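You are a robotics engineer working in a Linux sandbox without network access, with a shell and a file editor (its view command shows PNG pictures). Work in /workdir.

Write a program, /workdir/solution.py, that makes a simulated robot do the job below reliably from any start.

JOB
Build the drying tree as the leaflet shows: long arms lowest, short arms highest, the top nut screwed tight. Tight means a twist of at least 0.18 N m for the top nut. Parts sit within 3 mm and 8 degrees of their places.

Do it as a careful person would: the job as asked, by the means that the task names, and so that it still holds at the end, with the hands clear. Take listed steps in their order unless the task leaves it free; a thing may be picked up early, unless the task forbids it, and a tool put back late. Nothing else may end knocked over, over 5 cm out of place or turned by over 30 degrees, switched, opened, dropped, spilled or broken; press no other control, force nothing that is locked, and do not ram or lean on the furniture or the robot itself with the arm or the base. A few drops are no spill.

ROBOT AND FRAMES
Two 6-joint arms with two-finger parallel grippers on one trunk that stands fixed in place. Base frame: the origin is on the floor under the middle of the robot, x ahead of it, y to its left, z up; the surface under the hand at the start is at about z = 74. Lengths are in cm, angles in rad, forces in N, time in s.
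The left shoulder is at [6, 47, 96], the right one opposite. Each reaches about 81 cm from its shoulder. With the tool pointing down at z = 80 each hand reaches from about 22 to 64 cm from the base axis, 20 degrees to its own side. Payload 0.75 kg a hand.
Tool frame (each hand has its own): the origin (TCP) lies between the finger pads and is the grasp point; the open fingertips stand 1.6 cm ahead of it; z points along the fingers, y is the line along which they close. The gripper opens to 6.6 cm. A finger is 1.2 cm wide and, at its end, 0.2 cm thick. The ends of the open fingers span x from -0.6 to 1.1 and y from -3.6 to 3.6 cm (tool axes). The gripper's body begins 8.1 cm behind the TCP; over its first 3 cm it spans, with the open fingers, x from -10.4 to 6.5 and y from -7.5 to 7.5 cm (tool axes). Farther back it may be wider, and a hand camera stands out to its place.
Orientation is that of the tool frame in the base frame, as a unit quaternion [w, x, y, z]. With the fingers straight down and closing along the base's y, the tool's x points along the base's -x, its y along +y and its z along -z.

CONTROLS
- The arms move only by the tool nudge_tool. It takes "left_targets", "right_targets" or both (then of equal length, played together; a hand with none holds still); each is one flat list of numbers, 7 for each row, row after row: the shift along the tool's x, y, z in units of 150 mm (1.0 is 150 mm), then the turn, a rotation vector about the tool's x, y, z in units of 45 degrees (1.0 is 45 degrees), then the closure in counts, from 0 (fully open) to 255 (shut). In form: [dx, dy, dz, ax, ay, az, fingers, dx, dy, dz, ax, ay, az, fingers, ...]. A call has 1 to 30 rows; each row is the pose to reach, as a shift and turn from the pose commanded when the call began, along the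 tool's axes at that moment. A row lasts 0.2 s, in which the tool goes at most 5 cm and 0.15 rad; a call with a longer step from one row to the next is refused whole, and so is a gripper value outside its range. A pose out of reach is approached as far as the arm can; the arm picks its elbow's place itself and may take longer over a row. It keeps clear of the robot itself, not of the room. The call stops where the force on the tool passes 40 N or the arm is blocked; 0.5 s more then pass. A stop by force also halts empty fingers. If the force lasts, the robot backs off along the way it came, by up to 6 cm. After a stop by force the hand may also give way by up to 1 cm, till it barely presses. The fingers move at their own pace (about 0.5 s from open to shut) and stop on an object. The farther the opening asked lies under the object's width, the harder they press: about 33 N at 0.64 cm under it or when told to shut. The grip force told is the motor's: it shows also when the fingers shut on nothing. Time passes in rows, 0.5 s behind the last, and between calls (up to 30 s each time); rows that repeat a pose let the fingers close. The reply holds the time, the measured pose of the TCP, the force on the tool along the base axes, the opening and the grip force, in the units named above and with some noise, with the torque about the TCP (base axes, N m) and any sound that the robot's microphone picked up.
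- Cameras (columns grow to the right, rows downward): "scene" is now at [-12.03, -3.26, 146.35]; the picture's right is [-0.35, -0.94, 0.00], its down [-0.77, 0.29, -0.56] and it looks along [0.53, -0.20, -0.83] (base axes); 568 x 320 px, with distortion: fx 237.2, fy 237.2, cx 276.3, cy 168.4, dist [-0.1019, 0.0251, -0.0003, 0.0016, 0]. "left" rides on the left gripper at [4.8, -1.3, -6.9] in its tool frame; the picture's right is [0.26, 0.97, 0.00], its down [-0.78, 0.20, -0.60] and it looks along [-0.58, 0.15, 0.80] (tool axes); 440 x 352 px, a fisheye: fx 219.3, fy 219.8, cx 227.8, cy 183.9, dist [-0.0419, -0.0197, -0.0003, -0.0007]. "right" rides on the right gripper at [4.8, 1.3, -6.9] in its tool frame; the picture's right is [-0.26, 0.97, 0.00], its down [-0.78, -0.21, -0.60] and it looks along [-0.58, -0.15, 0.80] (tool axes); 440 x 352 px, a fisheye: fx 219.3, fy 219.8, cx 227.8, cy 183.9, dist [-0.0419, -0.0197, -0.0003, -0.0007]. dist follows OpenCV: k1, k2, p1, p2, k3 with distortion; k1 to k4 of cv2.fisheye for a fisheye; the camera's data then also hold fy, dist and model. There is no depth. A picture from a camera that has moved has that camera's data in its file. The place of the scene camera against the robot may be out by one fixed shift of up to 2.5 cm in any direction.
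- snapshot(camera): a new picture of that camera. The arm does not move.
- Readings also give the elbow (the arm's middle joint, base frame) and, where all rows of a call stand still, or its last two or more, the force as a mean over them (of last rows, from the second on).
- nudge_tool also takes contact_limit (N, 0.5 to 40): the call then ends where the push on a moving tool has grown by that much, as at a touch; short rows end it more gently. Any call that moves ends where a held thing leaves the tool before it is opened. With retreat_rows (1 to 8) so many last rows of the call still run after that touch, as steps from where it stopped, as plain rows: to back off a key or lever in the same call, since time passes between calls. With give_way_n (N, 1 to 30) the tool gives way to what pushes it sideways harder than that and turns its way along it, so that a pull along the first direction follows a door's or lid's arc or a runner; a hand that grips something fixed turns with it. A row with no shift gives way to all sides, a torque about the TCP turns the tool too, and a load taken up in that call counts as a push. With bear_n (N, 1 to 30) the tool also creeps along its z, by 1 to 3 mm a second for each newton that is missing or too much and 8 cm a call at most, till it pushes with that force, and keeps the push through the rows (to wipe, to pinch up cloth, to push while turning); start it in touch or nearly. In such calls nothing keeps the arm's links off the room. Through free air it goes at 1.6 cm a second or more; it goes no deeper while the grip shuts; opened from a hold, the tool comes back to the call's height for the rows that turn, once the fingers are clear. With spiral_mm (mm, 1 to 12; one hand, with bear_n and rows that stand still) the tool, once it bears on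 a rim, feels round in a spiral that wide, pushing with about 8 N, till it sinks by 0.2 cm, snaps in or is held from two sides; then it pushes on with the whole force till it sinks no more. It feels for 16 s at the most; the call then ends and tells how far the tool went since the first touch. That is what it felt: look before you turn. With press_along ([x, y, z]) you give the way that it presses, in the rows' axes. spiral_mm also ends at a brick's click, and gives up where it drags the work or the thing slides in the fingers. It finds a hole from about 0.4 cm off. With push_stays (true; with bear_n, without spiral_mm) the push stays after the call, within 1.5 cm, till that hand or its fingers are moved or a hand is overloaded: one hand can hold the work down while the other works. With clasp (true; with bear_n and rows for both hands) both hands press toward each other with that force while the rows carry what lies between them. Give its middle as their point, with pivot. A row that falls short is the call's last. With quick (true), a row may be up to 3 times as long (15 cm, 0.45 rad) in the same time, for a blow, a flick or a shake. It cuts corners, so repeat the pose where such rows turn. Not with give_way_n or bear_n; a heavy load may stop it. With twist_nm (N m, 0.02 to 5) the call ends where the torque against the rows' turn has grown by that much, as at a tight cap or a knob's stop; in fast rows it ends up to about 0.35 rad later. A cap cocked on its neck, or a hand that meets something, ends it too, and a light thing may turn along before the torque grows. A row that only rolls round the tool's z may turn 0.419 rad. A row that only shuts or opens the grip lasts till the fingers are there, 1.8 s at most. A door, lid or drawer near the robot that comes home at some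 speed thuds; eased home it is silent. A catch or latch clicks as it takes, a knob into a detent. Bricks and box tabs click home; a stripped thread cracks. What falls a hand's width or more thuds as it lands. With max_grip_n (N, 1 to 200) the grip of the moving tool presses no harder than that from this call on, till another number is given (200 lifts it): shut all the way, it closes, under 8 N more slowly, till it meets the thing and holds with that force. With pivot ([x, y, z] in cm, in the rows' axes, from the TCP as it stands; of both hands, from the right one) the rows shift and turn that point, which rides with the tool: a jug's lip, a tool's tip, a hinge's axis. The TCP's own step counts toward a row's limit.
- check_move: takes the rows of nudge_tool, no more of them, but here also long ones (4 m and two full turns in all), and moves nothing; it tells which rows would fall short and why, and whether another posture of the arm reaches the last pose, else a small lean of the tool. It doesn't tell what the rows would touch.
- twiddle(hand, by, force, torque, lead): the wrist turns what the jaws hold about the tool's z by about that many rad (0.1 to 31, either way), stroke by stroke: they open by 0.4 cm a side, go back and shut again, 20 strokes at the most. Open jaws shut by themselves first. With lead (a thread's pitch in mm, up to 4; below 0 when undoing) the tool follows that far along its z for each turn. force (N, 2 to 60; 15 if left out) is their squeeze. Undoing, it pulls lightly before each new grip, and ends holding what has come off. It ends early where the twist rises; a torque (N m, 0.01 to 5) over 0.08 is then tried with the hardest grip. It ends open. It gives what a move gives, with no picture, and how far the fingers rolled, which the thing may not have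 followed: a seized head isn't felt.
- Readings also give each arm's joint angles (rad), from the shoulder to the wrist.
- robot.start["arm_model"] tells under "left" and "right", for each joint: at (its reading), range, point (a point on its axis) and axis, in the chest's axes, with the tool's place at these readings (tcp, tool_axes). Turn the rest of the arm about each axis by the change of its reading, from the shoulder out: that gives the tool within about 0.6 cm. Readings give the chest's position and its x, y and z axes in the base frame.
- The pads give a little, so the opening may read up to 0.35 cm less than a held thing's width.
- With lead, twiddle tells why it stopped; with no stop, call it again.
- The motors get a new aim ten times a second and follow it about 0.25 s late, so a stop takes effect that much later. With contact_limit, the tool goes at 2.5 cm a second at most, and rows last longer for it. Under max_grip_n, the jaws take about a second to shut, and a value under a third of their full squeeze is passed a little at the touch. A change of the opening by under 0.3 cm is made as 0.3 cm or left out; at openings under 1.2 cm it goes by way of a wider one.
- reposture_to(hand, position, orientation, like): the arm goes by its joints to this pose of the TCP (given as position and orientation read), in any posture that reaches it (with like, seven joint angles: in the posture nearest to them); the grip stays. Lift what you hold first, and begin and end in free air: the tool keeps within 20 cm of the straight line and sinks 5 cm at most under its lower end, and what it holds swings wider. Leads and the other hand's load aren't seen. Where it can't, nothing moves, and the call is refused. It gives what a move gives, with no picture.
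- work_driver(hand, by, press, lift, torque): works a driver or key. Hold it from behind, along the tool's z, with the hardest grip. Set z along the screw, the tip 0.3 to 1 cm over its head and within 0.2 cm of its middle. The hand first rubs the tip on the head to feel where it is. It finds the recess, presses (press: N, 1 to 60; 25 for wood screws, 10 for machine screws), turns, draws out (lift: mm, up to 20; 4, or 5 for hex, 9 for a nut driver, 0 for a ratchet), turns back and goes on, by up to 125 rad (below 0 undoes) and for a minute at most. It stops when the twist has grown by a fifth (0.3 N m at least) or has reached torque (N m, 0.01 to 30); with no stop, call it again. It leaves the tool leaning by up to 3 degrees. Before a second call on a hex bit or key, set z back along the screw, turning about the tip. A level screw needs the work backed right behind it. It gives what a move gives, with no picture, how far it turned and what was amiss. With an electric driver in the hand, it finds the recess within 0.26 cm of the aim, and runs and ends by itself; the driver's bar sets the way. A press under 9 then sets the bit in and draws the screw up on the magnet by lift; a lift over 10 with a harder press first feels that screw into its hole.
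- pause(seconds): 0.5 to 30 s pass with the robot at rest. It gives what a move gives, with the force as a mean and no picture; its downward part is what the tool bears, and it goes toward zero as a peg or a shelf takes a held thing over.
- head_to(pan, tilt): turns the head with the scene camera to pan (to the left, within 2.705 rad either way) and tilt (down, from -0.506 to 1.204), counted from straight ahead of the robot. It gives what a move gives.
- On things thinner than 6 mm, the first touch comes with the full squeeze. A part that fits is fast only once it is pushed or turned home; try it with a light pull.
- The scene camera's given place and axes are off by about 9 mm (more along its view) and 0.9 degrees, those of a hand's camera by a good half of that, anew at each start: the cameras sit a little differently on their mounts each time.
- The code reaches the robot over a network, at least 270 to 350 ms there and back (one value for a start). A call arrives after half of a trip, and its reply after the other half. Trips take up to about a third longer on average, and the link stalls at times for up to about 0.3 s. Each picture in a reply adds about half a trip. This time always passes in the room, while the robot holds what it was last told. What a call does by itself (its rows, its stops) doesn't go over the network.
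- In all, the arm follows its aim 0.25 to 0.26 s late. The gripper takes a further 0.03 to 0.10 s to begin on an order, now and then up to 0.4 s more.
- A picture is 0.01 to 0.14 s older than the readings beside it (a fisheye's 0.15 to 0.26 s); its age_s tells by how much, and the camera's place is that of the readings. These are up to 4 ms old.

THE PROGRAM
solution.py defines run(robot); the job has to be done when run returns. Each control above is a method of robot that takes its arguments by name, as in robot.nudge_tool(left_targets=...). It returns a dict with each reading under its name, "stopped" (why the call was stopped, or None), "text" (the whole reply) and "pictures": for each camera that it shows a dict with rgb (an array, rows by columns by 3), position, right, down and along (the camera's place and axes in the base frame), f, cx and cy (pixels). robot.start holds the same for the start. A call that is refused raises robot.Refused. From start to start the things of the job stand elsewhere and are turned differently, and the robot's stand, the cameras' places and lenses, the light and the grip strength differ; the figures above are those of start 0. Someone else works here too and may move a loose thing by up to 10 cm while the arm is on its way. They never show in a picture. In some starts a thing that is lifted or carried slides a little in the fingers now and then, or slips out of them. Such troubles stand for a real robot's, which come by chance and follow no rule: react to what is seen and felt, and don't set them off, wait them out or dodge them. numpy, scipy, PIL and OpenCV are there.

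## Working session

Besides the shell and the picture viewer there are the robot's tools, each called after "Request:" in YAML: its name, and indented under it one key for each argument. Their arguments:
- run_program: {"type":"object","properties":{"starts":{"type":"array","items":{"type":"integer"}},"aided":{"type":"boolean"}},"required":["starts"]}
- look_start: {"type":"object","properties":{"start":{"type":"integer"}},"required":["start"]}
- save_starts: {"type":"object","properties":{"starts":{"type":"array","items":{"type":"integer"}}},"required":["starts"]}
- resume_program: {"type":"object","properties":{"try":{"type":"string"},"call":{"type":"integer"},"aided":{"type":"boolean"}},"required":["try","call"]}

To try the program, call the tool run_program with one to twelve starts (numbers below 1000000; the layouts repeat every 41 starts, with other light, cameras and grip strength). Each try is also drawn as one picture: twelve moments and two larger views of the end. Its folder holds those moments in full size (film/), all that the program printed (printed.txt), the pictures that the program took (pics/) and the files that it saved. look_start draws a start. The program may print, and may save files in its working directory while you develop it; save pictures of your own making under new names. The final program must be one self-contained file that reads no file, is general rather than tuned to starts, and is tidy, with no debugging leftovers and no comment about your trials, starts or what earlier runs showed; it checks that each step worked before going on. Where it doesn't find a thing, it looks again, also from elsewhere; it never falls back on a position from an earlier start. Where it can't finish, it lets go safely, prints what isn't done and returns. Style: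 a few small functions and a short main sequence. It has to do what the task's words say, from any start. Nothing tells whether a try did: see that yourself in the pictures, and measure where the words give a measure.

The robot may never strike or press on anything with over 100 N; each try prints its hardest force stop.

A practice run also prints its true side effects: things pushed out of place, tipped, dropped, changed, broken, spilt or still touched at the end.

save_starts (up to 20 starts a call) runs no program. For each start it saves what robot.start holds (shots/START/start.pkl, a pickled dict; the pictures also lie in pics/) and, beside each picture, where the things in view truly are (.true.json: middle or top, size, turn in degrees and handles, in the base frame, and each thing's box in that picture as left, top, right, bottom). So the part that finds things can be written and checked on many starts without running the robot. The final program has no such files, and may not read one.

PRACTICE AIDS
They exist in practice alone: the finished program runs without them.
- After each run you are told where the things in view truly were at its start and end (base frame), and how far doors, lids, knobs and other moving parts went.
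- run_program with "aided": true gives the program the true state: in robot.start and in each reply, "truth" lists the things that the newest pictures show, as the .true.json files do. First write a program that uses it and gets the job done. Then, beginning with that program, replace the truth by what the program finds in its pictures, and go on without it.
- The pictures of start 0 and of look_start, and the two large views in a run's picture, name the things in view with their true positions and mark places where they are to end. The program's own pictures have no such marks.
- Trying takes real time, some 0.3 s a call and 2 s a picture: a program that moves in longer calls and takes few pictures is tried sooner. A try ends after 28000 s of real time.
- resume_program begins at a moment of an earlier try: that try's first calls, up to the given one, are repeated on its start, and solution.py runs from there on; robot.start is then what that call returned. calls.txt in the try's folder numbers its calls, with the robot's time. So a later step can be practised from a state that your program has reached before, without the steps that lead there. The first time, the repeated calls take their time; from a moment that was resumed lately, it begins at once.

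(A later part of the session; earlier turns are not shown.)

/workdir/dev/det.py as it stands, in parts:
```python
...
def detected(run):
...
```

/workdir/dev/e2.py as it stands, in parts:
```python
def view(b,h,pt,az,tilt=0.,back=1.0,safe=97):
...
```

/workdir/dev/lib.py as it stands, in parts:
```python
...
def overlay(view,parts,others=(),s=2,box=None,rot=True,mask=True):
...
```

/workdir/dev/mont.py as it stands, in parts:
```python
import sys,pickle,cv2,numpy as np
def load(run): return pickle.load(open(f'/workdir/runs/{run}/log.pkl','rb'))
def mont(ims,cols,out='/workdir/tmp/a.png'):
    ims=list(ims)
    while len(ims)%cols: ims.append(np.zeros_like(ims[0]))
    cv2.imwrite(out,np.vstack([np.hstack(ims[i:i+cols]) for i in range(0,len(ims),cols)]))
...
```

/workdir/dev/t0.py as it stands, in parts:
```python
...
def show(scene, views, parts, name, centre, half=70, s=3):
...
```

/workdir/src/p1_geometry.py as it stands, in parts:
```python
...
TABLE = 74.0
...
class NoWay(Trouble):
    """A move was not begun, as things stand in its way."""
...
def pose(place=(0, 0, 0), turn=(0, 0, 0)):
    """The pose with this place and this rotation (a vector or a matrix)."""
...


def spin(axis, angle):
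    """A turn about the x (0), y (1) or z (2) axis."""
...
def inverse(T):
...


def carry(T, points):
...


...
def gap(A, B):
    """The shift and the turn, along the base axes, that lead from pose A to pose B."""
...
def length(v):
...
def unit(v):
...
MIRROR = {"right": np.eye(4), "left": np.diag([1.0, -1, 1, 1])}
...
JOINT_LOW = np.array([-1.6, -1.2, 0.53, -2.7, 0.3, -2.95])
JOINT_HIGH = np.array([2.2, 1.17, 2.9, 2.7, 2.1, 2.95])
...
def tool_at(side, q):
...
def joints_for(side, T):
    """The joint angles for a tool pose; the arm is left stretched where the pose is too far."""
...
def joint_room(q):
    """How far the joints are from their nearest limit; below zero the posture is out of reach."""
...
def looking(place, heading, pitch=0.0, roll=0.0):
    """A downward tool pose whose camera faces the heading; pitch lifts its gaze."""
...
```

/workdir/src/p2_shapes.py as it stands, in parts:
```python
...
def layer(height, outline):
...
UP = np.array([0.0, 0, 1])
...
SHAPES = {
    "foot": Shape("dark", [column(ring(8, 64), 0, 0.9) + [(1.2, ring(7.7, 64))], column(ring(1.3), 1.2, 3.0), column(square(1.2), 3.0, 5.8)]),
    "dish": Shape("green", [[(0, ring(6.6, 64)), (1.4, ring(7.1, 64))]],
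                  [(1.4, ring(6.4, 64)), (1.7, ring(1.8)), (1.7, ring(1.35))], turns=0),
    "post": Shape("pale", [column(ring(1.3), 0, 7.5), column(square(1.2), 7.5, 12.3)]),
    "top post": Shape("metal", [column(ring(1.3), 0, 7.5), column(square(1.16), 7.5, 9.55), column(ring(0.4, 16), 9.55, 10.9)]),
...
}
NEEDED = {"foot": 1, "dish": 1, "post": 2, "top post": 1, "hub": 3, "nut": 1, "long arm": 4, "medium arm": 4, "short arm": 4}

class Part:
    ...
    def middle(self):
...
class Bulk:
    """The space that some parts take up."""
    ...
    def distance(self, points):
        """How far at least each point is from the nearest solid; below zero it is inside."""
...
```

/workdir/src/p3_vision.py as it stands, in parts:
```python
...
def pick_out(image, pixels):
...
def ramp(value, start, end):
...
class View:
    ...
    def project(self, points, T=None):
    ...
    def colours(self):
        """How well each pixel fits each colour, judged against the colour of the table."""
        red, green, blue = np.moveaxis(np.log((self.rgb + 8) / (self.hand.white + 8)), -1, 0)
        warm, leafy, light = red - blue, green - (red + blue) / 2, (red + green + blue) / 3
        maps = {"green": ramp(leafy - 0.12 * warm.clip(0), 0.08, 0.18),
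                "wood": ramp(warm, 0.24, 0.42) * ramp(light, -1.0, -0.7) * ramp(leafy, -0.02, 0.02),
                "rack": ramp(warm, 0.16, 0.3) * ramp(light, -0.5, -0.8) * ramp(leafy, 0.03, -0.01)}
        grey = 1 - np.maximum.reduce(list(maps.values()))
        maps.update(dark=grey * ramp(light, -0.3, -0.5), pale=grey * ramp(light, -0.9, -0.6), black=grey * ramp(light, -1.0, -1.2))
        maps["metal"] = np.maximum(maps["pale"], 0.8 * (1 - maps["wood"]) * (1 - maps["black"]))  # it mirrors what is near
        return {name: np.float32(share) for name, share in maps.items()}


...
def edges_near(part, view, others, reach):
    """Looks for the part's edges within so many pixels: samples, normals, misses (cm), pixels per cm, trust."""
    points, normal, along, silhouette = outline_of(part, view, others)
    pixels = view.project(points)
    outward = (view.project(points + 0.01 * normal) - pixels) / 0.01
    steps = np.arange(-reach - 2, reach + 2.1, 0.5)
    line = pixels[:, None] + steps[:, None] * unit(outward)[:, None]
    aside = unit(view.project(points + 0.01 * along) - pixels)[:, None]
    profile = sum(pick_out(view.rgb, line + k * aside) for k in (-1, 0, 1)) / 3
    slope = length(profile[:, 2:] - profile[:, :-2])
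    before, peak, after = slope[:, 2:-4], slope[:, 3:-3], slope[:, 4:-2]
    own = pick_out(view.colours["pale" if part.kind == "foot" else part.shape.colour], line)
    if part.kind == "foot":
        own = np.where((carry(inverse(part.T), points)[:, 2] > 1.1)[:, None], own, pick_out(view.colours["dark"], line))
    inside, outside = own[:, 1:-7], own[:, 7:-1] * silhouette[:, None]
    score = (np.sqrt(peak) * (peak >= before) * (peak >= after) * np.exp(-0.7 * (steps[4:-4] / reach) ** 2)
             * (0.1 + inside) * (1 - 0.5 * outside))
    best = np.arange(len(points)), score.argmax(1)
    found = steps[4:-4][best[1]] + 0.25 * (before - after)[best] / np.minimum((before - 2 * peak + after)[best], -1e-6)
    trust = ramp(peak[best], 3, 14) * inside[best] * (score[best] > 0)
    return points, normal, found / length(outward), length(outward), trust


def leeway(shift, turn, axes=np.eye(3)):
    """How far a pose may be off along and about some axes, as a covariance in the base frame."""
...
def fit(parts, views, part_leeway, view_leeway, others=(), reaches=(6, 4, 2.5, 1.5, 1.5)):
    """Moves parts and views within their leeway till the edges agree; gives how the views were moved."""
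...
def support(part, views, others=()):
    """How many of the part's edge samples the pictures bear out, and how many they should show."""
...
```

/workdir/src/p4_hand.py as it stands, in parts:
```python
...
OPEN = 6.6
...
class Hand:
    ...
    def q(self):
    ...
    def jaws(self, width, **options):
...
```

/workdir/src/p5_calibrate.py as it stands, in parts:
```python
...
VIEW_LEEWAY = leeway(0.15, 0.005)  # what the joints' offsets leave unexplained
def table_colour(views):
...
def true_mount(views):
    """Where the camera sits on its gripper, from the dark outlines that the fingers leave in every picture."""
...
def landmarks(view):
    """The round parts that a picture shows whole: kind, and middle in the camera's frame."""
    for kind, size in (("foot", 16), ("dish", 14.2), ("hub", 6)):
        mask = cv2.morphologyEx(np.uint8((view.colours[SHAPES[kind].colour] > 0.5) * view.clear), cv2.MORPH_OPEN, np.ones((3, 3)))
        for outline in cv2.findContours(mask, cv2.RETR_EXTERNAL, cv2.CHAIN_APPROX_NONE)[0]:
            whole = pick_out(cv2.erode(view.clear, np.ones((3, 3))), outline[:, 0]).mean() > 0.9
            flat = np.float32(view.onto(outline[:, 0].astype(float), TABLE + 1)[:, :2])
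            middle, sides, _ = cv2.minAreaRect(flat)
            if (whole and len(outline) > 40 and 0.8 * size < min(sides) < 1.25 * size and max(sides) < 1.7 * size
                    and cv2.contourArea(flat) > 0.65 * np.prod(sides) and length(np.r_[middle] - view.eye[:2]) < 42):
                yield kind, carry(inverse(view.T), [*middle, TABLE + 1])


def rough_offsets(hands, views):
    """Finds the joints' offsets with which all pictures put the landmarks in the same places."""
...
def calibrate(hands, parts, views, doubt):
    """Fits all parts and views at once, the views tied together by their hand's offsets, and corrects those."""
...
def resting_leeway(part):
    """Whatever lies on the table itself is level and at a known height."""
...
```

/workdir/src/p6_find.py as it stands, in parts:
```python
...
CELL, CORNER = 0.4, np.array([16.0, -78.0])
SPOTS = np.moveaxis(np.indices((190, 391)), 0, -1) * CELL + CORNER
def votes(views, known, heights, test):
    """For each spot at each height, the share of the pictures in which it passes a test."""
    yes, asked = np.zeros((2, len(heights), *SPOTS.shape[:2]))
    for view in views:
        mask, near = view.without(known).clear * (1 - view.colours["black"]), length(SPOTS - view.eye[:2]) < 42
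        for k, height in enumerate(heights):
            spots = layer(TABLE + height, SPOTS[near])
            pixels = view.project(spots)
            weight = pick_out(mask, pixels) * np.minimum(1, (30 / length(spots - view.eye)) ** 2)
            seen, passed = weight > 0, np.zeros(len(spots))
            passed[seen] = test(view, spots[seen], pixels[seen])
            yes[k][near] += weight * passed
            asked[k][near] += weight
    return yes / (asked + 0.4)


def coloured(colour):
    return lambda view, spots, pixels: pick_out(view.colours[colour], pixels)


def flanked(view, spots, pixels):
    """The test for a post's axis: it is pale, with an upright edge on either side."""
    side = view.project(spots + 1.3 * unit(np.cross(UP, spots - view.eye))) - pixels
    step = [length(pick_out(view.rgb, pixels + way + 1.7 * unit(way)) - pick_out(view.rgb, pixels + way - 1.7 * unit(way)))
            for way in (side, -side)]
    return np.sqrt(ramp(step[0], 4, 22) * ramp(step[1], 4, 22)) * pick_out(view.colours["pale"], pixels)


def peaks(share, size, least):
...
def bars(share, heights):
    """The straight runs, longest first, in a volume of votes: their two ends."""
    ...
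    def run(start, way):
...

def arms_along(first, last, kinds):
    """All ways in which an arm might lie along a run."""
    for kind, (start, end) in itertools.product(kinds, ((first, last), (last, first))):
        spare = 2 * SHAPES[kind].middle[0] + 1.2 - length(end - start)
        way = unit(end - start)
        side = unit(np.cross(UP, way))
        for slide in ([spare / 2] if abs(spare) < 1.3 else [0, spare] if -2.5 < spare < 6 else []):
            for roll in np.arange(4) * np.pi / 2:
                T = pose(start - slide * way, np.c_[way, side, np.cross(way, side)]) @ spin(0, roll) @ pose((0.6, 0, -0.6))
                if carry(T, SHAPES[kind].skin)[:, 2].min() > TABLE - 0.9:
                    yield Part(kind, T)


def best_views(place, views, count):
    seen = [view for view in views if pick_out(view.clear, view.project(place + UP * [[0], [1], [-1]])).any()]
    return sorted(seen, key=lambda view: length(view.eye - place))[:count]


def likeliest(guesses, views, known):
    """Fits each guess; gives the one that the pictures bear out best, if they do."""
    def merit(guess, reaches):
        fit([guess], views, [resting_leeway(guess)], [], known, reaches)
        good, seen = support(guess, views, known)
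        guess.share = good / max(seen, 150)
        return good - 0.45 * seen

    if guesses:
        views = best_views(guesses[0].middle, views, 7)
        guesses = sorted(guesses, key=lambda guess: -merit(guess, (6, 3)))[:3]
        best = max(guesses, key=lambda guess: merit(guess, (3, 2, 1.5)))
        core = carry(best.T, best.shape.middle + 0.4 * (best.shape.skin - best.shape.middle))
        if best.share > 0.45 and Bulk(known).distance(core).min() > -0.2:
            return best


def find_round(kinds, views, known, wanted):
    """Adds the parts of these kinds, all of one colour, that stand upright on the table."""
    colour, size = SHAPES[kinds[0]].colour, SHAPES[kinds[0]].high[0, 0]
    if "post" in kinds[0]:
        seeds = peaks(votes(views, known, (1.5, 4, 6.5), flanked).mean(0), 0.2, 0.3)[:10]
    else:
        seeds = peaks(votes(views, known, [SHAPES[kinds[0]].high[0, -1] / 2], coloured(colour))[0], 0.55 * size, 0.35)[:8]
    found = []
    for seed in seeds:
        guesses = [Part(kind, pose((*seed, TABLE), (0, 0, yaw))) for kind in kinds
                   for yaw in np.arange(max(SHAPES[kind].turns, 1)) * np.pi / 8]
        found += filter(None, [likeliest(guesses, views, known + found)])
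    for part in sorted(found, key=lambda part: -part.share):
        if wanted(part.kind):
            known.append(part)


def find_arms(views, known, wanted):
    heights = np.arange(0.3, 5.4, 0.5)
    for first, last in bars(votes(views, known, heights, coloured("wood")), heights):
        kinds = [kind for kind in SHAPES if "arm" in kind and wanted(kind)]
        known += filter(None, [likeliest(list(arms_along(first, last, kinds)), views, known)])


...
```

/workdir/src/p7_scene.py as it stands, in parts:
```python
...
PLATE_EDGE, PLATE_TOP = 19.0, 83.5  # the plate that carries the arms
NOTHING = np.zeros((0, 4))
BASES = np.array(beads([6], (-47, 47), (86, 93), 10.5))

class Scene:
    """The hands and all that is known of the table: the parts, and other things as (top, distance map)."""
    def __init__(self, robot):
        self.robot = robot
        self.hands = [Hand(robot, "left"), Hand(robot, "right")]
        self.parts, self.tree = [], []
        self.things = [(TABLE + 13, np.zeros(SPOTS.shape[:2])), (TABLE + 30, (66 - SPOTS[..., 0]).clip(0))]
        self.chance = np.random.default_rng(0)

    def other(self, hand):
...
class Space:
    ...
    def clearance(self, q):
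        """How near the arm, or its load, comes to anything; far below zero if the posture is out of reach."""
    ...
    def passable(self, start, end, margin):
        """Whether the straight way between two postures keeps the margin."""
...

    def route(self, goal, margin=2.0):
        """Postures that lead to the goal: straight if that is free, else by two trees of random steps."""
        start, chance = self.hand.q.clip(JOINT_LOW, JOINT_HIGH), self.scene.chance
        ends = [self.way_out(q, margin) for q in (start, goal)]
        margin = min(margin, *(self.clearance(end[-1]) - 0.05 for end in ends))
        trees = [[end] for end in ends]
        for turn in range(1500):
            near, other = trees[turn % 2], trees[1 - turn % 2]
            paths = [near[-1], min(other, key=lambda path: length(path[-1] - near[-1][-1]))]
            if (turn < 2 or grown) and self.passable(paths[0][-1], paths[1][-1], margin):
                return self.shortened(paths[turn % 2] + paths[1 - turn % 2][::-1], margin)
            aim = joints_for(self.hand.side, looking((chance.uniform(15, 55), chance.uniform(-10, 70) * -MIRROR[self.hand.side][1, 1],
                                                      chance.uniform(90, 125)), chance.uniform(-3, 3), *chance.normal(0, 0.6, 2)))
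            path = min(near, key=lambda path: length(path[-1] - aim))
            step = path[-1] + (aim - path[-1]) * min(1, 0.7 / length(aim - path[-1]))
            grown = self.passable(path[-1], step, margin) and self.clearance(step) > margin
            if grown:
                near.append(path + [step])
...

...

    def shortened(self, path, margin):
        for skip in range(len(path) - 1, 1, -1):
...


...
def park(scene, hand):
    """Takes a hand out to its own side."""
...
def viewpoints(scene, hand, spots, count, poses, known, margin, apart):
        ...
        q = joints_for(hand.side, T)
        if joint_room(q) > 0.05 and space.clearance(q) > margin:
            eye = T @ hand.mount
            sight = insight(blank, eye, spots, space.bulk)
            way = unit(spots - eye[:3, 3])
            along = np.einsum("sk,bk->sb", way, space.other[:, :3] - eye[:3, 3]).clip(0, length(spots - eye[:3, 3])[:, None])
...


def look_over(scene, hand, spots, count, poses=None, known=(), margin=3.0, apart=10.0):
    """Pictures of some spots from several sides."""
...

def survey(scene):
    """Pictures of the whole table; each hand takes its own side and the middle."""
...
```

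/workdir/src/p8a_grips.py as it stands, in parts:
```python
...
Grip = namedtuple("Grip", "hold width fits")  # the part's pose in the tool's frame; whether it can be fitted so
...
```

```bash
cd /workdir
python3 - <<'E'
import re
def sub(f,a,b,n=1):
    s=open(f).read(); assert a in s,(f,a); open(f,'w').write(s.replace(a,b) if n==0 else s.replace(a,b,n))
f='src/p3_vision.py'
sub(f,'''                "wood": ramp(warm, 0.24, 0.42) * ramp(light, -1.0, -0.7) * ramp(leafy, -0.02, 0.02),
                "rack": ramp(warm, 0.16, 0.3) * ramp(light, -0.5, -0.8) * ramp(leafy, 0.03, -0.01)}''','''                "wood": ramp(warm, 0.24, 0.42) * ramp(light, -1.6, -1.2) * ramp(leafy, 0, 0.04),
                "rack": ramp(warm, 0.16, 0.3) * ramp(light, -0.5, -0.8) * ramp(leafy, 0.02, -0.01)}''')
sub(f,'''        return {name: np.float32(share) for name, share in maps.items()}
''','''        maps["foreign"] = np.maximum(ramp(warm, 0.05, 0.12), ramp(light, -0.35, -0.55))
        return {name: np.uint8(255 * share) for name, share in maps.items()}

    def shows(self, colour, pixels):
        return pick_out(self.colours[colour], pixels) / 255
''')
sub(f,'pick_out(view.colours["pale" if part.kind == "foot" else part.shape.colour], line)','view.shows("pale" if part.kind == "foot" else part.shape.colour, line)')
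sub(f,'pick_out(view.colours["dark"], line)','view.shows("dark", line)')
sub('src/p5_calibrate.py','(view.colours[SHAPES[kind].colour] > 0.5)','(view.colours[SHAPES[kind].colour] > 127)')
f='src/p6_find.py'
sub(f,'(1 - view.colours["black"])','(view.colours["black"] < 127)')
sub(f,'''def coloured(colour):
    return lambda view, spots, pixels: pick_out(view.colours[colour], pixels)''','''def coloured(*colours):
    return lambda view, spots, pixels: sum(view.shows(colour, pixels) for colour in colours)''')
sub(f,'pick_out(view.colours["pale"], pixels)','view.shows("pale", pixels)')
s=open(f).read(); s=s[:s.index('def likeliest')]+'''def likeliest(guesses, views, known):
    """Fits each guess; gives the one that the pictures bear out best, if they do."""
    def merit(guess, reaches, view_leeway):
        its_views = [copy(view) for view in views]
        fit([guess], its_views, [resting_leeway(guess)], view_leeway, known, reaches)
        good, seen = support(guess, its_views, known)
        guess.share = good / max(seen, 150)
        return good - 0.45 * seen

    if guesses:
        views = best_views(guesses[0].middle, views, 8)
        guesses = sorted(guesses, key=lambda guess: -merit(guess, (6, 3), []))[:4]
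        best = max(guesses, key=lambda guess: merit(guess, (3, 2, 1.5), [VIEW_LEEWAY / 3] * len(views)))
        core = carry(best.T, best.shape.middle + 0.4 * (best.shape.skin - best.shape.middle))
        if best.share > 0.45 and Bulk(known).distance(core).min() > -0.2:
            return best


def round_guesses(kinds, views, known):
    """Groups of guesses for parts of these kinds, all of one colour, that stand upright on the table."""
    shape = SHAPES[kinds[0]]
    if "post" in kinds[0]:
        seeds = peaks(votes(views, known, (1.5, 4, 6.5), flanked).mean(0), 0.2, 0.3)[:10]
    else:
        seeds = peaks(votes(views, known, [shape.high[0, -1] / 2], coloured(shape.colour))[0], 0.55 * shape.high[0, 0], 0.35)[:8]
    for seed in seeds:
        yield [Part(kind, pose((*seed, TABLE), (0, 0, yaw))) for kind in kinds for yaw in np.arange(max(shape.turns, 1)) * np.pi / 8]


def arm_guesses(kinds, views, known):
    heights = np.arange(0.3, 5.4, 0.5)
    for first, last in bars(votes(views, known, heights, coloured("wood")), heights):
        yield list(arms_along(first, last, kinds))


def missing(parts):
    return [kind for kind, count in NEEDED.items() if count > sum(part.kind == kind for part in parts)]


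def find_parts(views, known, groups=("foot", "dish", "hub", "nut", "post", "arm", "arm")):
    """Adds to the known parts those of the missing ones that the pictures show."""
    for group in groups:
        kinds, found = [kind for kind in SHAPES if group in kind], []
        if set(kinds) & set(missing(known)):
            for guesses in (arm_guesses if group == "arm" else round_guesses)(kinds, views, known):
                found += filter(None, [likeliest(guesses, views, known + found)])
        for part in sorted(found, key=lambda part: -part.share):
            if part.kind in missing(known):
                known.append(part)


def obstacles(views, parts):
    """The racks, and the tall things at the back of the table, each as its top and a map of the distance to it."""
    x, y = np.moveaxis(SPOTS, -1, 0)
    racks = (votes(views, parts, [1.4], coloured("rack"))[0] > 0.6) & (20 < x) & (x < 60) & (abs(y) < 64)
    racks = ndimage.binary_closing(ndimage.binary_opening(racks, np.ones((2, 2))), np.ones((7, 7)))
    tall = ndimage.gaussian_filter(votes(views, parts, [0], coloured("foreign"))[0], 1 / CELL) > 0.55
    tall = ndimage.binary_opening(tall & (x > 60), iterations=5) | (x > 84)
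    return [(TABLE + top, CELL * ndimage.distance_transform_edt(~cells)) for top, cells in ((2.0, racks), (30, tall))]


def unexplained(views, known):
    """Spots at and near which the pictures show wood or green plastic that is no known part."""
    share = ndimage.maximum_filter(votes(views, known, (0.8, 2.4), coloured("wood", "green")).max(0), int(4 / CELL))
    spots = SPOTS[::5, ::5][share[::5, ::5] > 0.6]
    return layer(TABLE + 2, spots[(20 < spots[:, 0]) & (abs(spots[:, 1]) < 66)])
'''
open(f,'w').write(s)

f='src/p7_scene.py'
sub(f,'''BASES = np.array''','''BLANKET = (TABLE + 13, np.zeros(SPOTS.shape[:2]))  # covers parts whose place is not known
HIGH = TABLE + 18  # the tool passes over every loose part at this height
BASES = np.array''')
sub(f,'''self.things = [(TABLE + 13, np.zeros(SPOTS.shape[:2])), (TABLE + 30, (66 - SPOTS[..., 0]).clip(0))]
        self.chance = np.random.default_rng(0)
''','''self.things = [(TABLE + 30, (66 - SPOTS[..., 0]).clip(0))]
        self.chance = np.random.default_rng(0)

    @property
    def loose(self):
        """The parts that lie about."""
        return [part for part in self.parts if part not in self.tree + [hand.held for hand in self.hands]]

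    def imagined(self, parts=(), without=(), things=()):
        """The scene as it would be with some more parts and things, and without some parts."""
        scene = copy(self)
        scene.parts, scene.things = [part for part in self.parts if part not in without] + [*parts], self.things + [*things]
        return scene
''')
s=open(f).read(); a=s.index('    def route('); b=s.index('    def shortened(')
s=s[:a]+'''    def route(self, goal, margin):
        """Postures that lead to the goal, a long way high up: straight if that is free, else by two trees of random steps."""
        start, chance = self.hand.q.clip(JOINT_LOW, JOINT_HIGH), self.scene.chance
        long = length(gap(self.hand.tool, tool_at(self.hand.side, goal))[:2]) > 13
        first, last = (self.way_out(q, margin, long) for q in (start, goal))
        margin = min(margin, *(self.clearance(end[-1]) - 0.05 for end in (first, last)))
        trees, grown = [[first[-1:]], [last[-1:]]], True
        for turn in range(1500):
            near, other = trees[turn % 2], trees[1 - turn % 2]
            paths = [near[-1], min(other, key=lambda path: length(path[-1] - near[-1][-1]))]
            if grown and self.passable(paths[0][-1], paths[1][-1], margin):
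                return first[1:] + self.shortened(paths[turn % 2] + paths[1 - turn % 2][::-1], margin) + last[-2::-1]
            aim = joints_for(self.hand.side, looking((chance.uniform(20, 55), chance.uniform(-10, 65) * -MIRROR[self.hand.side][1, 1],
                                                      chance.uniform(90, 125)), chance.uniform(-3, 3), *chance.normal(0, 0.6, 2)))
            path = min(other, key=lambda path: length(path[-1] - aim))
            step = path[-1] + (aim - path[-1]) * min(1, 0.7 / length(aim - path[-1]))
            grown = self.passable(path[-1], step, margin) and self.clearance(step) > margin
            if grown:
                other.append(path + [step])
        raise NoWay(f"no free way for the {self.hand.side} hand")

    def way_out(self, q, margin, climb):
        """From a posture that is low or near something, a straight move to one that is not."""
        tight, T = self.clearance(q), tool_at(self.hand.side, q)
        ways = (UP, unit(UP - T[:3, 2]), -T[:3, 2], *np.eye(3)[:2], *-np.eye(3)[:2])
        steps = [way * (HIGH - T[2, 3]) / way[2] for way in ways if climb and way[2] > 0.5 and T[2, 3] < HIGH - 2]
        for step in steps + [far * way for far in (2, 4, 7) for way in ways if tight < margin]:
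            end = joints_for(self.hand.side, pose(step) @ T)
            if self.clearance(end) > margin and self.passable(q, end, min(tight, 1) - 0.15):
                return [q, end]
        return [q]

'''+s[b:]
s=s.replace('''        if joint_room(q) > 0.05 and space.clearance(q) > margin:
            eye = T @ hand.mount
''','''        eye = T @ hand.mount
        if joint_room(q) > 0.05 and eye[0, 3] > PLATE_EDGE and space.clearance(q) > margin:
''')
s=s[:s.index('def survey')]+'''def look_round(scene, spots, count, known=()):
    """Pictures of some spots on the table, from high up; each hand takes its own side and the middle."""
    views = []
    for hand in scene.hands:
        hand.jaws(OPEN)
        park(scene, hand)
    for hand in scene.hands:
        own = spots[carry(MIRROR[hand.side], spots)[:, 1] < 20]
        if len(own) > 0.2 * len(spots):
            views += look_over(scene.imagined(things=[BLANKET]), hand, own, count, known=[*known, *views])
            park(scene, hand)
    return views


# ------------------------------------------------------------------ keeping track of the parts

WHOLE_TABLE = layer(TABLE + 1.5, np.mgrid[22:76:4, -66:67:4].reshape(2, -1).T)


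def survey(scene):
    """Calibrates the hands and finds all parts and obstacles; what is unclear is looked at again."""
    hands, parts, views = scene.hands, scene.parts, look_round(scene, WHOLE_TABLE, 13)
    for hand in hands:
        own = [view for view in views if view.hand is hand]
        hand.white = table_colour(own)
        hand.mount = true_mount(own)
    rough_offsets(hands, views)
    find_parts(views, parts, ("foot", "dish", "hub"))
    calibrate(hands, parts, views, 0.5)
    for _ in range(3):
        parts[:] = [part for part in parts if "arm" not in part.kind]
        spots = unexplained(views, parts)
        views += look_round(scene, np.r_[spots[spots[:, 0] < 68], WHOLE_TABLE[::3]], 6, views)
        calibrate(hands, parts, views, 0.2)
        find_parts(views, parts)
        if not missing(parts):
            break
    calibrate(hands, parts, views, 0.2)
    scene.things = obstacles(views, parts)
'''
open(f,'w').write(s)
E
cat > dev/logbot.py <<'E'


# ---- dev only
import pickle, time, traceback, sys
np.set_printoptions(suppress=True, linewidth=200, precision=2)
class LogRobot:
    def __init__(s, r, start=None, base=0): s.r = r; s.start = start or r.start; s.Refused = r.Refused; s.log = []; s.base = base; s.states = {}; s.views = []
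    def __getattr__(s, name):
        def f(**k):
            r = getattr(s.r, name)(**k); s.log.append((name, k, {**r, 'pictures': {c: {**p, 'rgb': None} for c, p in r.get('pictures', {}).items()}})); return r
        return f
    @property
    def n(s): return s.base + len(s.log)
    def save(s):
        pickle.dump(s.log, open('log.pkl', 'wb')); pickle.dump(s.start, open('start.pkl', 'wb')); pickle.dump(s.states, open('states.pkl', 'wb'))
HAND_KEYS = ('offset', 'lead', 'closure', 'mount', 'white', 'read', 'width', 'hold', 'force', 'grip')
def state_of(scene):
    scene = getattr(scene.robot, '__dict__', {}).get('scene', scene)
    ix = lambda p: None if p is None else scene.parts.index(p)
    return dict(hands=[{**{k: getattr(h, k) for k in HAND_KEYS}, 'grip': h.grip and tuple(h.grip), 'held': ix(h.held)} for h in scene.hands], parts=[(p.kind, p.T.copy()) for p in scene.parts],
                tree=[ix(p) for p in scene.tree], things=scene.things)
def mark(scene, label=''):
    scene.robot.states[scene.robot.n] = state_of(scene)
    if label: print(f'[{scene.robot.n}] {label}')
def set_state(scene, st):
    scene.parts = [Part(k, T) for k, T in st['parts']]; scene.tree = [scene.parts[i] for i in st['tree']]; scene.things = st['things']
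    for h, d in zip(scene.hands, st['hands']):
        for k in HAND_KEYS: setattr(h, k, d.get(k))
        h.grip = h.grip and Grip(*h.grip); h.held = None if d['held'] is None else scene.parts[d['held']]
def restored(robot, run, n):
    folder = f'/workdir/runs/{run}/'
    scene = Scene(LogRobot(robot, pickle.load(open(folder + 'start.pkl', 'rb')), n)); set_state(scene, pickle.load(open(folder + 'states.pkl', 'rb'))[n]); return scene
_look = Scene.look
def _logged_look(s, h):
    v = _look(s, h); mark(s); v.n = s.robot.n; return v
Scene.look = _logged_look
def guarded(scene, fn):
    t = time.time(); scene.robot.scene = scene
    try: fn(scene)
    except Exception: traceback.print_exc(limit=-4, file=sys.stdout)
    import resource
    mark(scene, f'end; real {time.time() - t:.0f} s, cpu {time.process_time():.0f} s, {resource.getrusage(0).ru_maxrss >> 10} MB'); scene.robot.save()
E
python3 - <<'E'
s=open('/workdir/dev/mont.py').read()
s=s.replace("def load(run): return pickle.load(open(f'/workdir/runs/{run}/log.pkl','rb'))","""class Pic(dict):
    def __getitem__(s,k):
        return np.ascontiguousarray(cv2.imread(s.file)[...,::-1]) if k=='rgb' else dict.__getitem__(s,k)
def load(run):
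    L=pickle.load(open(f'/workdir/runs/{run}/log.pkl','rb'))
    try: base=max(pickle.load(open(f'/workdir/runs/{run}/states.pkl','rb')))-len(L)
    except Exception: base=0
    for i,(n,k,r) in enumerate(L):
        for c,p in r.get('pictures',{}).items():
            if p['rgb'] is None: r['pictures'][c]=Pic(p); r['pictures'][c].file=f'/workdir/runs/{run}/pics/{base+i+1:03d}_{c}.png'
    return L""")
open('/workdir/dev/mont.py','w').write(s)
E
cd dev; python3 - <<'E'
from mont import *
L=load('010_start2'); i=[i for i,l in enumerate(L) if l[0]=='snapshot'][0]; print(i, abs(cv2.imread(f'/workdir/runs/010_start2/pics/{i+1:03d}_left.png')[...,::-1].astype(int)-L[i][2]['pictures']['left']['rgb']).max())
E
export OMP_NUM_THREADS=1 OPENBLAS_NUM_THREADS=1; (python3 det.py 010_start{2,3,17} & python3 det.py 010_start{40,37,12}; wait) | sed 's/np.float64//g'
```

```text
010_start40 85s {} [] nut [array([ 51.01, -49.79])] low []
010_start2 104s {'hub': 1} ['BAD long arm [29.7, -32.0, 76.5] d=[0.98 3.75 0.02] tilt 1/0 yaw 1', 'BAD hub [25.6, -61.9, 75.0] d=[22.31 21.71  0.02] tilt 0/0 yaw 38'] nut [array([ 67.86, -43.48])] low []
010_start37 86s {} ['BAD medium arm [29.4, -34.3, 76.5] d=[ 0.12 -0.22  0.95] tilt 177/0 yaw -180'] nut [array([ 54.75, -57.09])] low [('short arm', (0.47))]
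010_start3 131s {} ['BAD long arm [30.9, -23.0, 76.5] d=[ 0.75 -3.41  0.08] tilt 0/0 yaw 0', 'BAD medium arm [31.2, 31.8, 76.5] d=[ 0.63 -3.16  0.09] tilt 1/0 yaw 1', 'BAD medium arm [28.1, -33.5, 76.5] d=[1.33 1.39 1.62] tilt 13/0 yaw -10'] nut [array([ 50.41, -35.57])] low [('medium arm', (0.48))]
010_start12 80s {} ['BAD long arm [35.9, -17.1, 76.5] d=[ 0.09 -0.25  1.01] tilt 179/0 yaw 179', 'BAD top post [70.9, -16.6, 79.5] d=[ 0.18 -0.51 -0.05] tilt 0/0 yaw 8'] nut [array([ 70.39, -39.67])] low []
010_start17 87s {} [] nut [array([ 55.83, -45.09])] low [][ WARN:0@0.020] global loadsave.cpp:275 findDecoder imread_('/workdir/runs/010_start2/pics/006_left.png'): can't open/read file: check file path/integrity
Traceback (most recent call last):
  File "<stdin>", line 2, in <module>
TypeError: 'NoneType' object is not subscriptable
```

```bash
cd /workdir && head -12 runs/010_start2/calls.txt; ls runs/010_start2/pics | grep png | tr '\n' ' '; ls runs/030_start40/pics | grep png | tr '\n' ' '; cd dev; python3 - <<'E'
from mont import *
L=load('010_start2'); print([i+1 for i,l in enumerate(L) if l[0]=='snapshot'])
L=load('030_start40'); print([i+1+421 for i,l in enumerate(L) if l[0]=='snapshot'])
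E
```

```text
1 1.7 s nudge_tool
2 6.5 s nudge_tool
3 8.4 s nudge_tool
4 12.2 s nudge_tool
5 17.3 s nudge_tool
6 17.7 s snapshot
7 20.7 s nudge_tool
8 21.0 s snapshot
9 24.4 s nudge_tool
10 24.8 s snapshot
11 27.4 s nudge_tool
12 27.7 s snapshot
000_left.png 000_right.png 000_scene.png 009_left.png 011_left.png 014_left.png 016_left.png 019_left.png 021_left.png 024_left.png 027_left.png 030_left.png 032_left.png 035_left.png 037_left.png 040_left.png 044_right.png 047_right.png 049_right.png 052_right.png 054_right.png 057_right.png 061_right.png 063_right.png 066_right.png 068_right.png 071_right.png 075_right.png 077_right.png 524_right.png 577_right.png [6, 8, 10, 12, 14, 16, 18, 20, 22, 24, 26, 28, 30, 33, 35, 37, 39, 41, 43, 46, 48, 50, 52, 54, 57, 59]
[455, 506]
```

```bash
cd /workdir && python3 - <<'E'
s=open('dev/mont.py').read(); a=s.index("    try: base=max"); b=s.index("def mont(")
s=s[:a]+"""    import glob,os
    files=sorted((f for f in glob.glob(f'/workdir/runs/{run}/pics/*.png') if not os.path.basename(f).startswith('000')),key=lambda f:int(os.path.basename(f).split('_')[0]))
    for (n,k,r),f in zip([l for l in L if l[0]=='snapshot'],files):
        for c,p in r['pictures'].items():
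            if p['rgb'] is None: r['pictures'][c]=Pic(p); r['pictures'][c].file=f
    return L
"""+s[b:]
open('dev/mont.py','w').write(s)
def sub(f,a,b,n=1):
    s=open(f).read(); assert a in s,(f,a); open(f,'w').write(s.replace(a,b,n))
f='src/p6_find.py'
s=open(f).read(); a=s.index('def arms_along'); b=s.index('def round_guesses')
s=s[:a]+'''def best_views(place, views, count):
    seen = [view for view in views if pick_out(view.clear, view.project(place + UP * [[0], [1], [-1]])).any()]
    return sorted(seen, key=lambda view: length(view.eye - place))[:count]


def filled(arms, views):
    """For each arm, how much of its bar, peg and tip is wood in the pictures; seeing the table there counts against it."""
    cores = [[(x, 0, 0.6) for x in np.arange(-0.3, long - 0.2, 0.3)] + [(0, 0, -z) for z in np.arange(0.3, 1.6, 0.15)]
             + [(long - 0.46, 0, z) for z in (1.45, 1.6, 1.75)] for arm in arms for long in [arm.shape.high[0, 0]]]
    points = np.vstack([carry(arm.T, core) for arm, core in zip(arms, cores)])
    wood, table = np.zeros((2, len(points)))
    for view in views:
        pixels = view.project(points)
        weight = pick_out(view.clear, pixels) * np.minimum(1, (30 / length(points - view.eye)) ** 2)
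        wood += weight * view.shows("wood", pixels)
        table += weight * (view.shows("pale", pixels) + view.shows("dark", pixels) - view.shows("black", pixels)).clip(0, 1)
    score = ((wood - 3 * table) / (wood + table + 0.5)).clip(-1.5)
    return np.add.reduceat(score, np.cumsum([0, *map(len, cores[:-1])]))


def arms_along(first, last, kinds, views):
    """The likeliest ways in which an arm lies along a run."""
    found = []
    for kind, (start, end), roll in itertools.product(kinds, ((first, last), (last, first)), np.arange(4) * np.pi / 2):
        spare, way = 2 * SHAPES[kind].middle[0] + 1.2 - length(end - start), unit(end - start)
        side = unit(np.cross(UP, way))
        T = pose(start, np.c_[way, side, np.cross(way, side)]) @ spin(0, roll) @ pose((0.6, 0, -0.6))
        if -4 < spare < 7 and carry(T, SHAPES[kind].skin)[:, 2].min() > TABLE - 0.9:
            arms = [Part(kind, T @ pose((-slide, 0, 0))) for slide in np.arange(min(spare, 0) - 0.6, max(spare, 0) + 0.7, 0.3)]
            found.append(max(zip(filled(arms, views), arms), key=lambda pair: pair[0]))
    return [arm for _, arm in sorted(found, key=lambda pair: -pair[0])[:4]]


def likeliest(guesses, views, known):
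    """Fits each guess; gives the one that the pictures bear out best, if they do."""
    def merit(guess, reaches, view_leeway):
        its_views = [copy(view) for view in views]
        fit([guess], its_views, [resting_leeway(guess)], view_leeway, known, reaches)
        good, seen = support(guess, its_views, known)
        guess.share = good / max(seen, 150)
        return good - 0.45 * seen + (25 * filled([guess], its_views)[0] if "arm" in guess.kind else 0)

    if guesses:
        views = best_views(guesses[0].middle, views, 8)
        guesses = sorted(guesses, key=lambda guess: -merit(guess, (6, 3), []))[:2]
        best = max(guesses, key=lambda guess: merit(guess, (3, 2, 1.5), [VIEW_LEEWAY / 3] * len(views)))
        core = carry(best.T, best.shape.middle + 0.4 * (best.shape.skin - best.shape.middle))
        if best.share > 0.45 and Bulk(known).distance(core).min() > -0.2:
            return best


'''+s[b:]
s=s.replace("yield list(arms_along(first, last, kinds))","yield arms_along(first, last, kinds, best_views((first + last) / 2, views, 10))")
open(f,'w').write(s)
E
cd dev; export OMP_NUM_THREADS=1 OPENBLAS_NUM_THREADS=1; (python3 det.py 010_start{2,3,17} & python3 det.py 010_start{40,37,12}; wait) | sed 's/np.float64//g'
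```

```text
010_start40 25s {} ['BAD long arm [31.4, 12.3, 75.1] d=[-0.26  0.01 -0.53] tilt 5/89 yaw 0', 'BAD medium arm [35.0, 27.8, 76.5] d=[ 0.37 -0.12  0.05] tilt 1/0 yaw 180'] nut [array([ 51.01, -49.8 ])] low []
010_start2 32s {'hub': 1} ['BAD long arm [29.7, -32.0, 76.5] d=[0.64 0.16 0.95] tilt 179/0 yaw 1', 'BAD hub [25.6, -61.9, 75.0] d=[22.33 21.7   0.02] tilt 0/0 yaw 38', 'BAD medium arm [30.6, 19.5, 76.5] d=[0.26 0.34 0.1 ] tilt 0/0 yaw -180'] nut [array([ 67.88, -43.49])] low []
010_start37 29s {} ['BAD medium arm [29.4, -34.3, 76.5] d=[ 0.08 -0.22  0.95] tilt 176/0 yaw 0'] nut [array([ 54.76, -57.1 ])] low [('short arm', (0.47))]
010_start3 39s {} ['BAD long arm [30.9, -23.0, 76.5] d=[1.24 0.62 0.54] tilt 90/0 yaw 0'] nut [array([ 50.37, -35.55])] low []
010_start12 29s {} ['BAD long arm [35.9, -17.1, 76.5] d=[ 0.06 -0.27  0.07] tilt 1/0 yaw 179'] nut [array([ 70.39, -39.67])] low []
010_start17 31s {'short arm': 1} ['BAD long arm [33.7, 29.8, 76.5] d=[0.31 0.39 1.07] tilt 179/0 yaw -179'] nut [array([ 55.82, -45.09])] low []
```

```bash
cd /workdir/dev && cat > ../tmp/t.py <<'E'
import sys; sys.path.insert(0,'/workdir/dev')
from det import *
ims=[]
for s,c in ((12,(35.9,-17.1,76.5)),(40,(35,27.8,76.5))):
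    L,hands,views,P=detected(f'010_start{s}'); c=np.array(c)
    p=min(P,key=lambda p:length(p.middle-c)); O=[o for o in P if o is not p]; V=best_views(c,views,8)
    mid=pose((p.shape.middle[0],0,.6)); G=[]
    for t in (np.eye(4),spin(2,np.pi),spin(1,np.pi),spin(0,np.pi)):
        g=Part(p.kind,p.T@mid@t@inverse(mid)); vs=[copy(v) for v in V]; fit([g],vs,[resting_leeway(g)],[VIEW_LEEWAY/3]*8,O); good,seen=support(g,vs,O); print(s,g.T[:3,0],g.T[2,2].round(1),g.middle,round(good),seen,round(good-.45*seen),filled([g],vs)); G.append((g,vs))
    for v in G[1][1][:6]:
        u,w=np.int32(v.project(c)).clip([100,100],[440-100,352-100]); box=(u-100,w-100,u+100,w+100)
        ims.append(overlay(v,[G[1][0]],O,2,box,mask=False))
mont(ims,4)
E
python3 ../tmp/t.py
```

```text
12 [-1. -0. -0.] 1.0 [ 35.95 -17.39  76.62] 1519 1972 632 [57.99]
12 [ 1.  0. -0.] 1.0 [ 35.94 -17.38  76.62] 1552 1884 704 [67.04]
12 [1. 0. 0.] -1.0 [ 35.95 -17.33  77.56] 1515 2050 592 [55.41]
12 [-1. -0.  0.] -1.0 [ 35.98 -17.32  77.61] 1518 1924 652 [61.1]
40 [-1.  0. -0.] 1.0 [35.41 27.68 76.52] 1298 1796 490 [38.4]
40 [ 1. -0.  0.] 1.0 [35.38 27.69 76.54] 1439 1789 634 [57.77]
40 [ 1. -0.  0.] -1.0 [35.39 27.7  77.47] 1282 1827 460 [36.77]
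40 [-1.  0. -0.] -1.0 [35.39 27.7  77.49] 1394 1821 575 [53.77]
```

View /workdir/tmp/a.png

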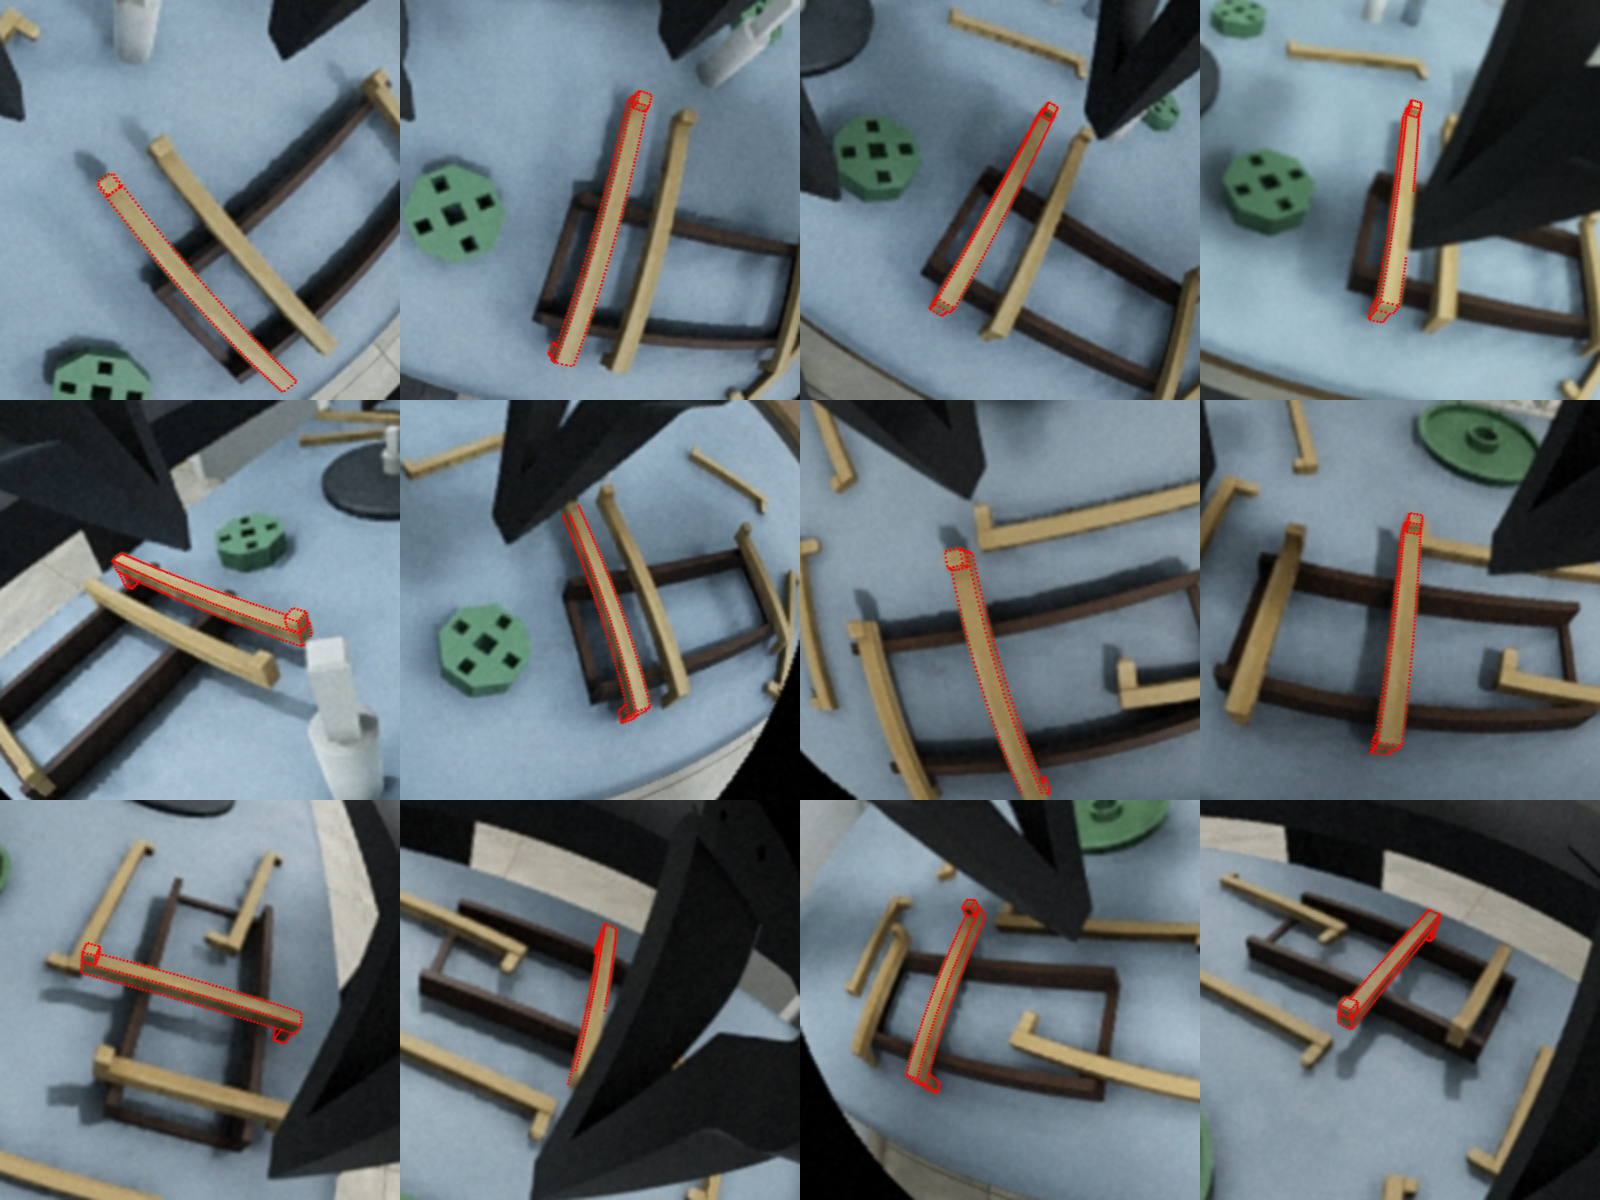

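```bash
cd /workdir && python3 - <<'E'
f='src/p6_find.py'
s=open(f).read(); a=s.index('def arms_along'); b=s.index('def likeliest')
s=s[:a]+'''def arms_along(middle, way, views):
    """The likeliest ways in which an arm lies along a line."""
    side, found = unit(np.cross(UP, way)), []
    for kind, flip, roll in itertools.product(ARMS, (0, np.pi), np.arange(4) * np.pi / 2):
        T = pose(middle, np.c_[way, side, np.cross(way, side)]) @ spin(2, flip) @ spin(0, roll)
        arms = [Part(kind, T @ pose((slide - SHAPES[kind].middle[0], 0, -0.6))) for slide in np.arange(-11, 12) * 0.3]
        if carry(arms[11].T, SHAPES[kind].skin)[:, 2].min() > TABLE - 0.9:
            found.append(max(zip(filled(arms, views), arms), key=lambda pair: pair[0]))
    return [arm for _, arm in sorted(found, key=lambda pair: -pair[0])[:4]]


'''+s[b:]
s=s.replace('''        yield arms_along(first, last, kinds, best_views((first + last) / 2, views, 10))''','''        near = [copy(view) for view in best_views((first + last) / 2, views, 9)]
        for arm in arms_along((first + last) / 2, unit(last - first), near)[:1]:
            fit([arm], near, [leeway(0.5, 0.1)], [VIEW_LEEWAY / 3] * len(near), known, (7, 4, 2.5))
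            yield arms_along(carry(arm.T, (arm.shape.middle[0], 0, 0.6)), arm.T[:3, 0], near)''')
s=s.replace("def arm_guesses(kinds, views, known):","def arm_guesses(views, known):")
s=s.replace('(arm_guesses if group == "arm" else round_guesses)(kinds, views, known):','arm_guesses(views, known) if group == "arm" else round_guesses(kinds, views, known):')
s=s.replace("-merit(guess, (6, 3), []))[:2]","-merit(guess, (6, 3), []))[:3]")
open(f,'w').write(s)
f='src/p2_shapes.py'
s=open(f).read(); s=s.replace('NEEDED = {','ARMS = ["long arm", "medium arm", "short arm"]\nNEEDED = {'); open(f,'w').write(s)
E
cd dev; export OMP_NUM_THREADS=1 OPENBLAS_NUM_THREADS=1; (python3 det.py 010_start{2,3,17} & python3 det.py 010_start{40,37,12}; wait) | sed 's/np.float64//g'
```

```text
010_start40 35s {} [] nut [array([ 50.99, -49.8 ])] low []
010_start2 43s {'hub': 1} ['BAD hub [25.6, -61.9, 75.0] d=[22.31 21.71  0.02] tilt 0/0 yaw 38'] nut [array([ 67.86, -43.47])] low []
010_start37 36s {} [] nut [array([ 54.78, -57.12])] low [('short arm', (0.53))]
010_start3 48s {} [] nut [array([ 50.39, -35.56])] low []
010_start12 34s {} [] nut [array([ 70.43, -39.66])] low []
010_start17 37s {'short arm': 1} [] nut [array([ 55.8, -45.1])] low []
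```

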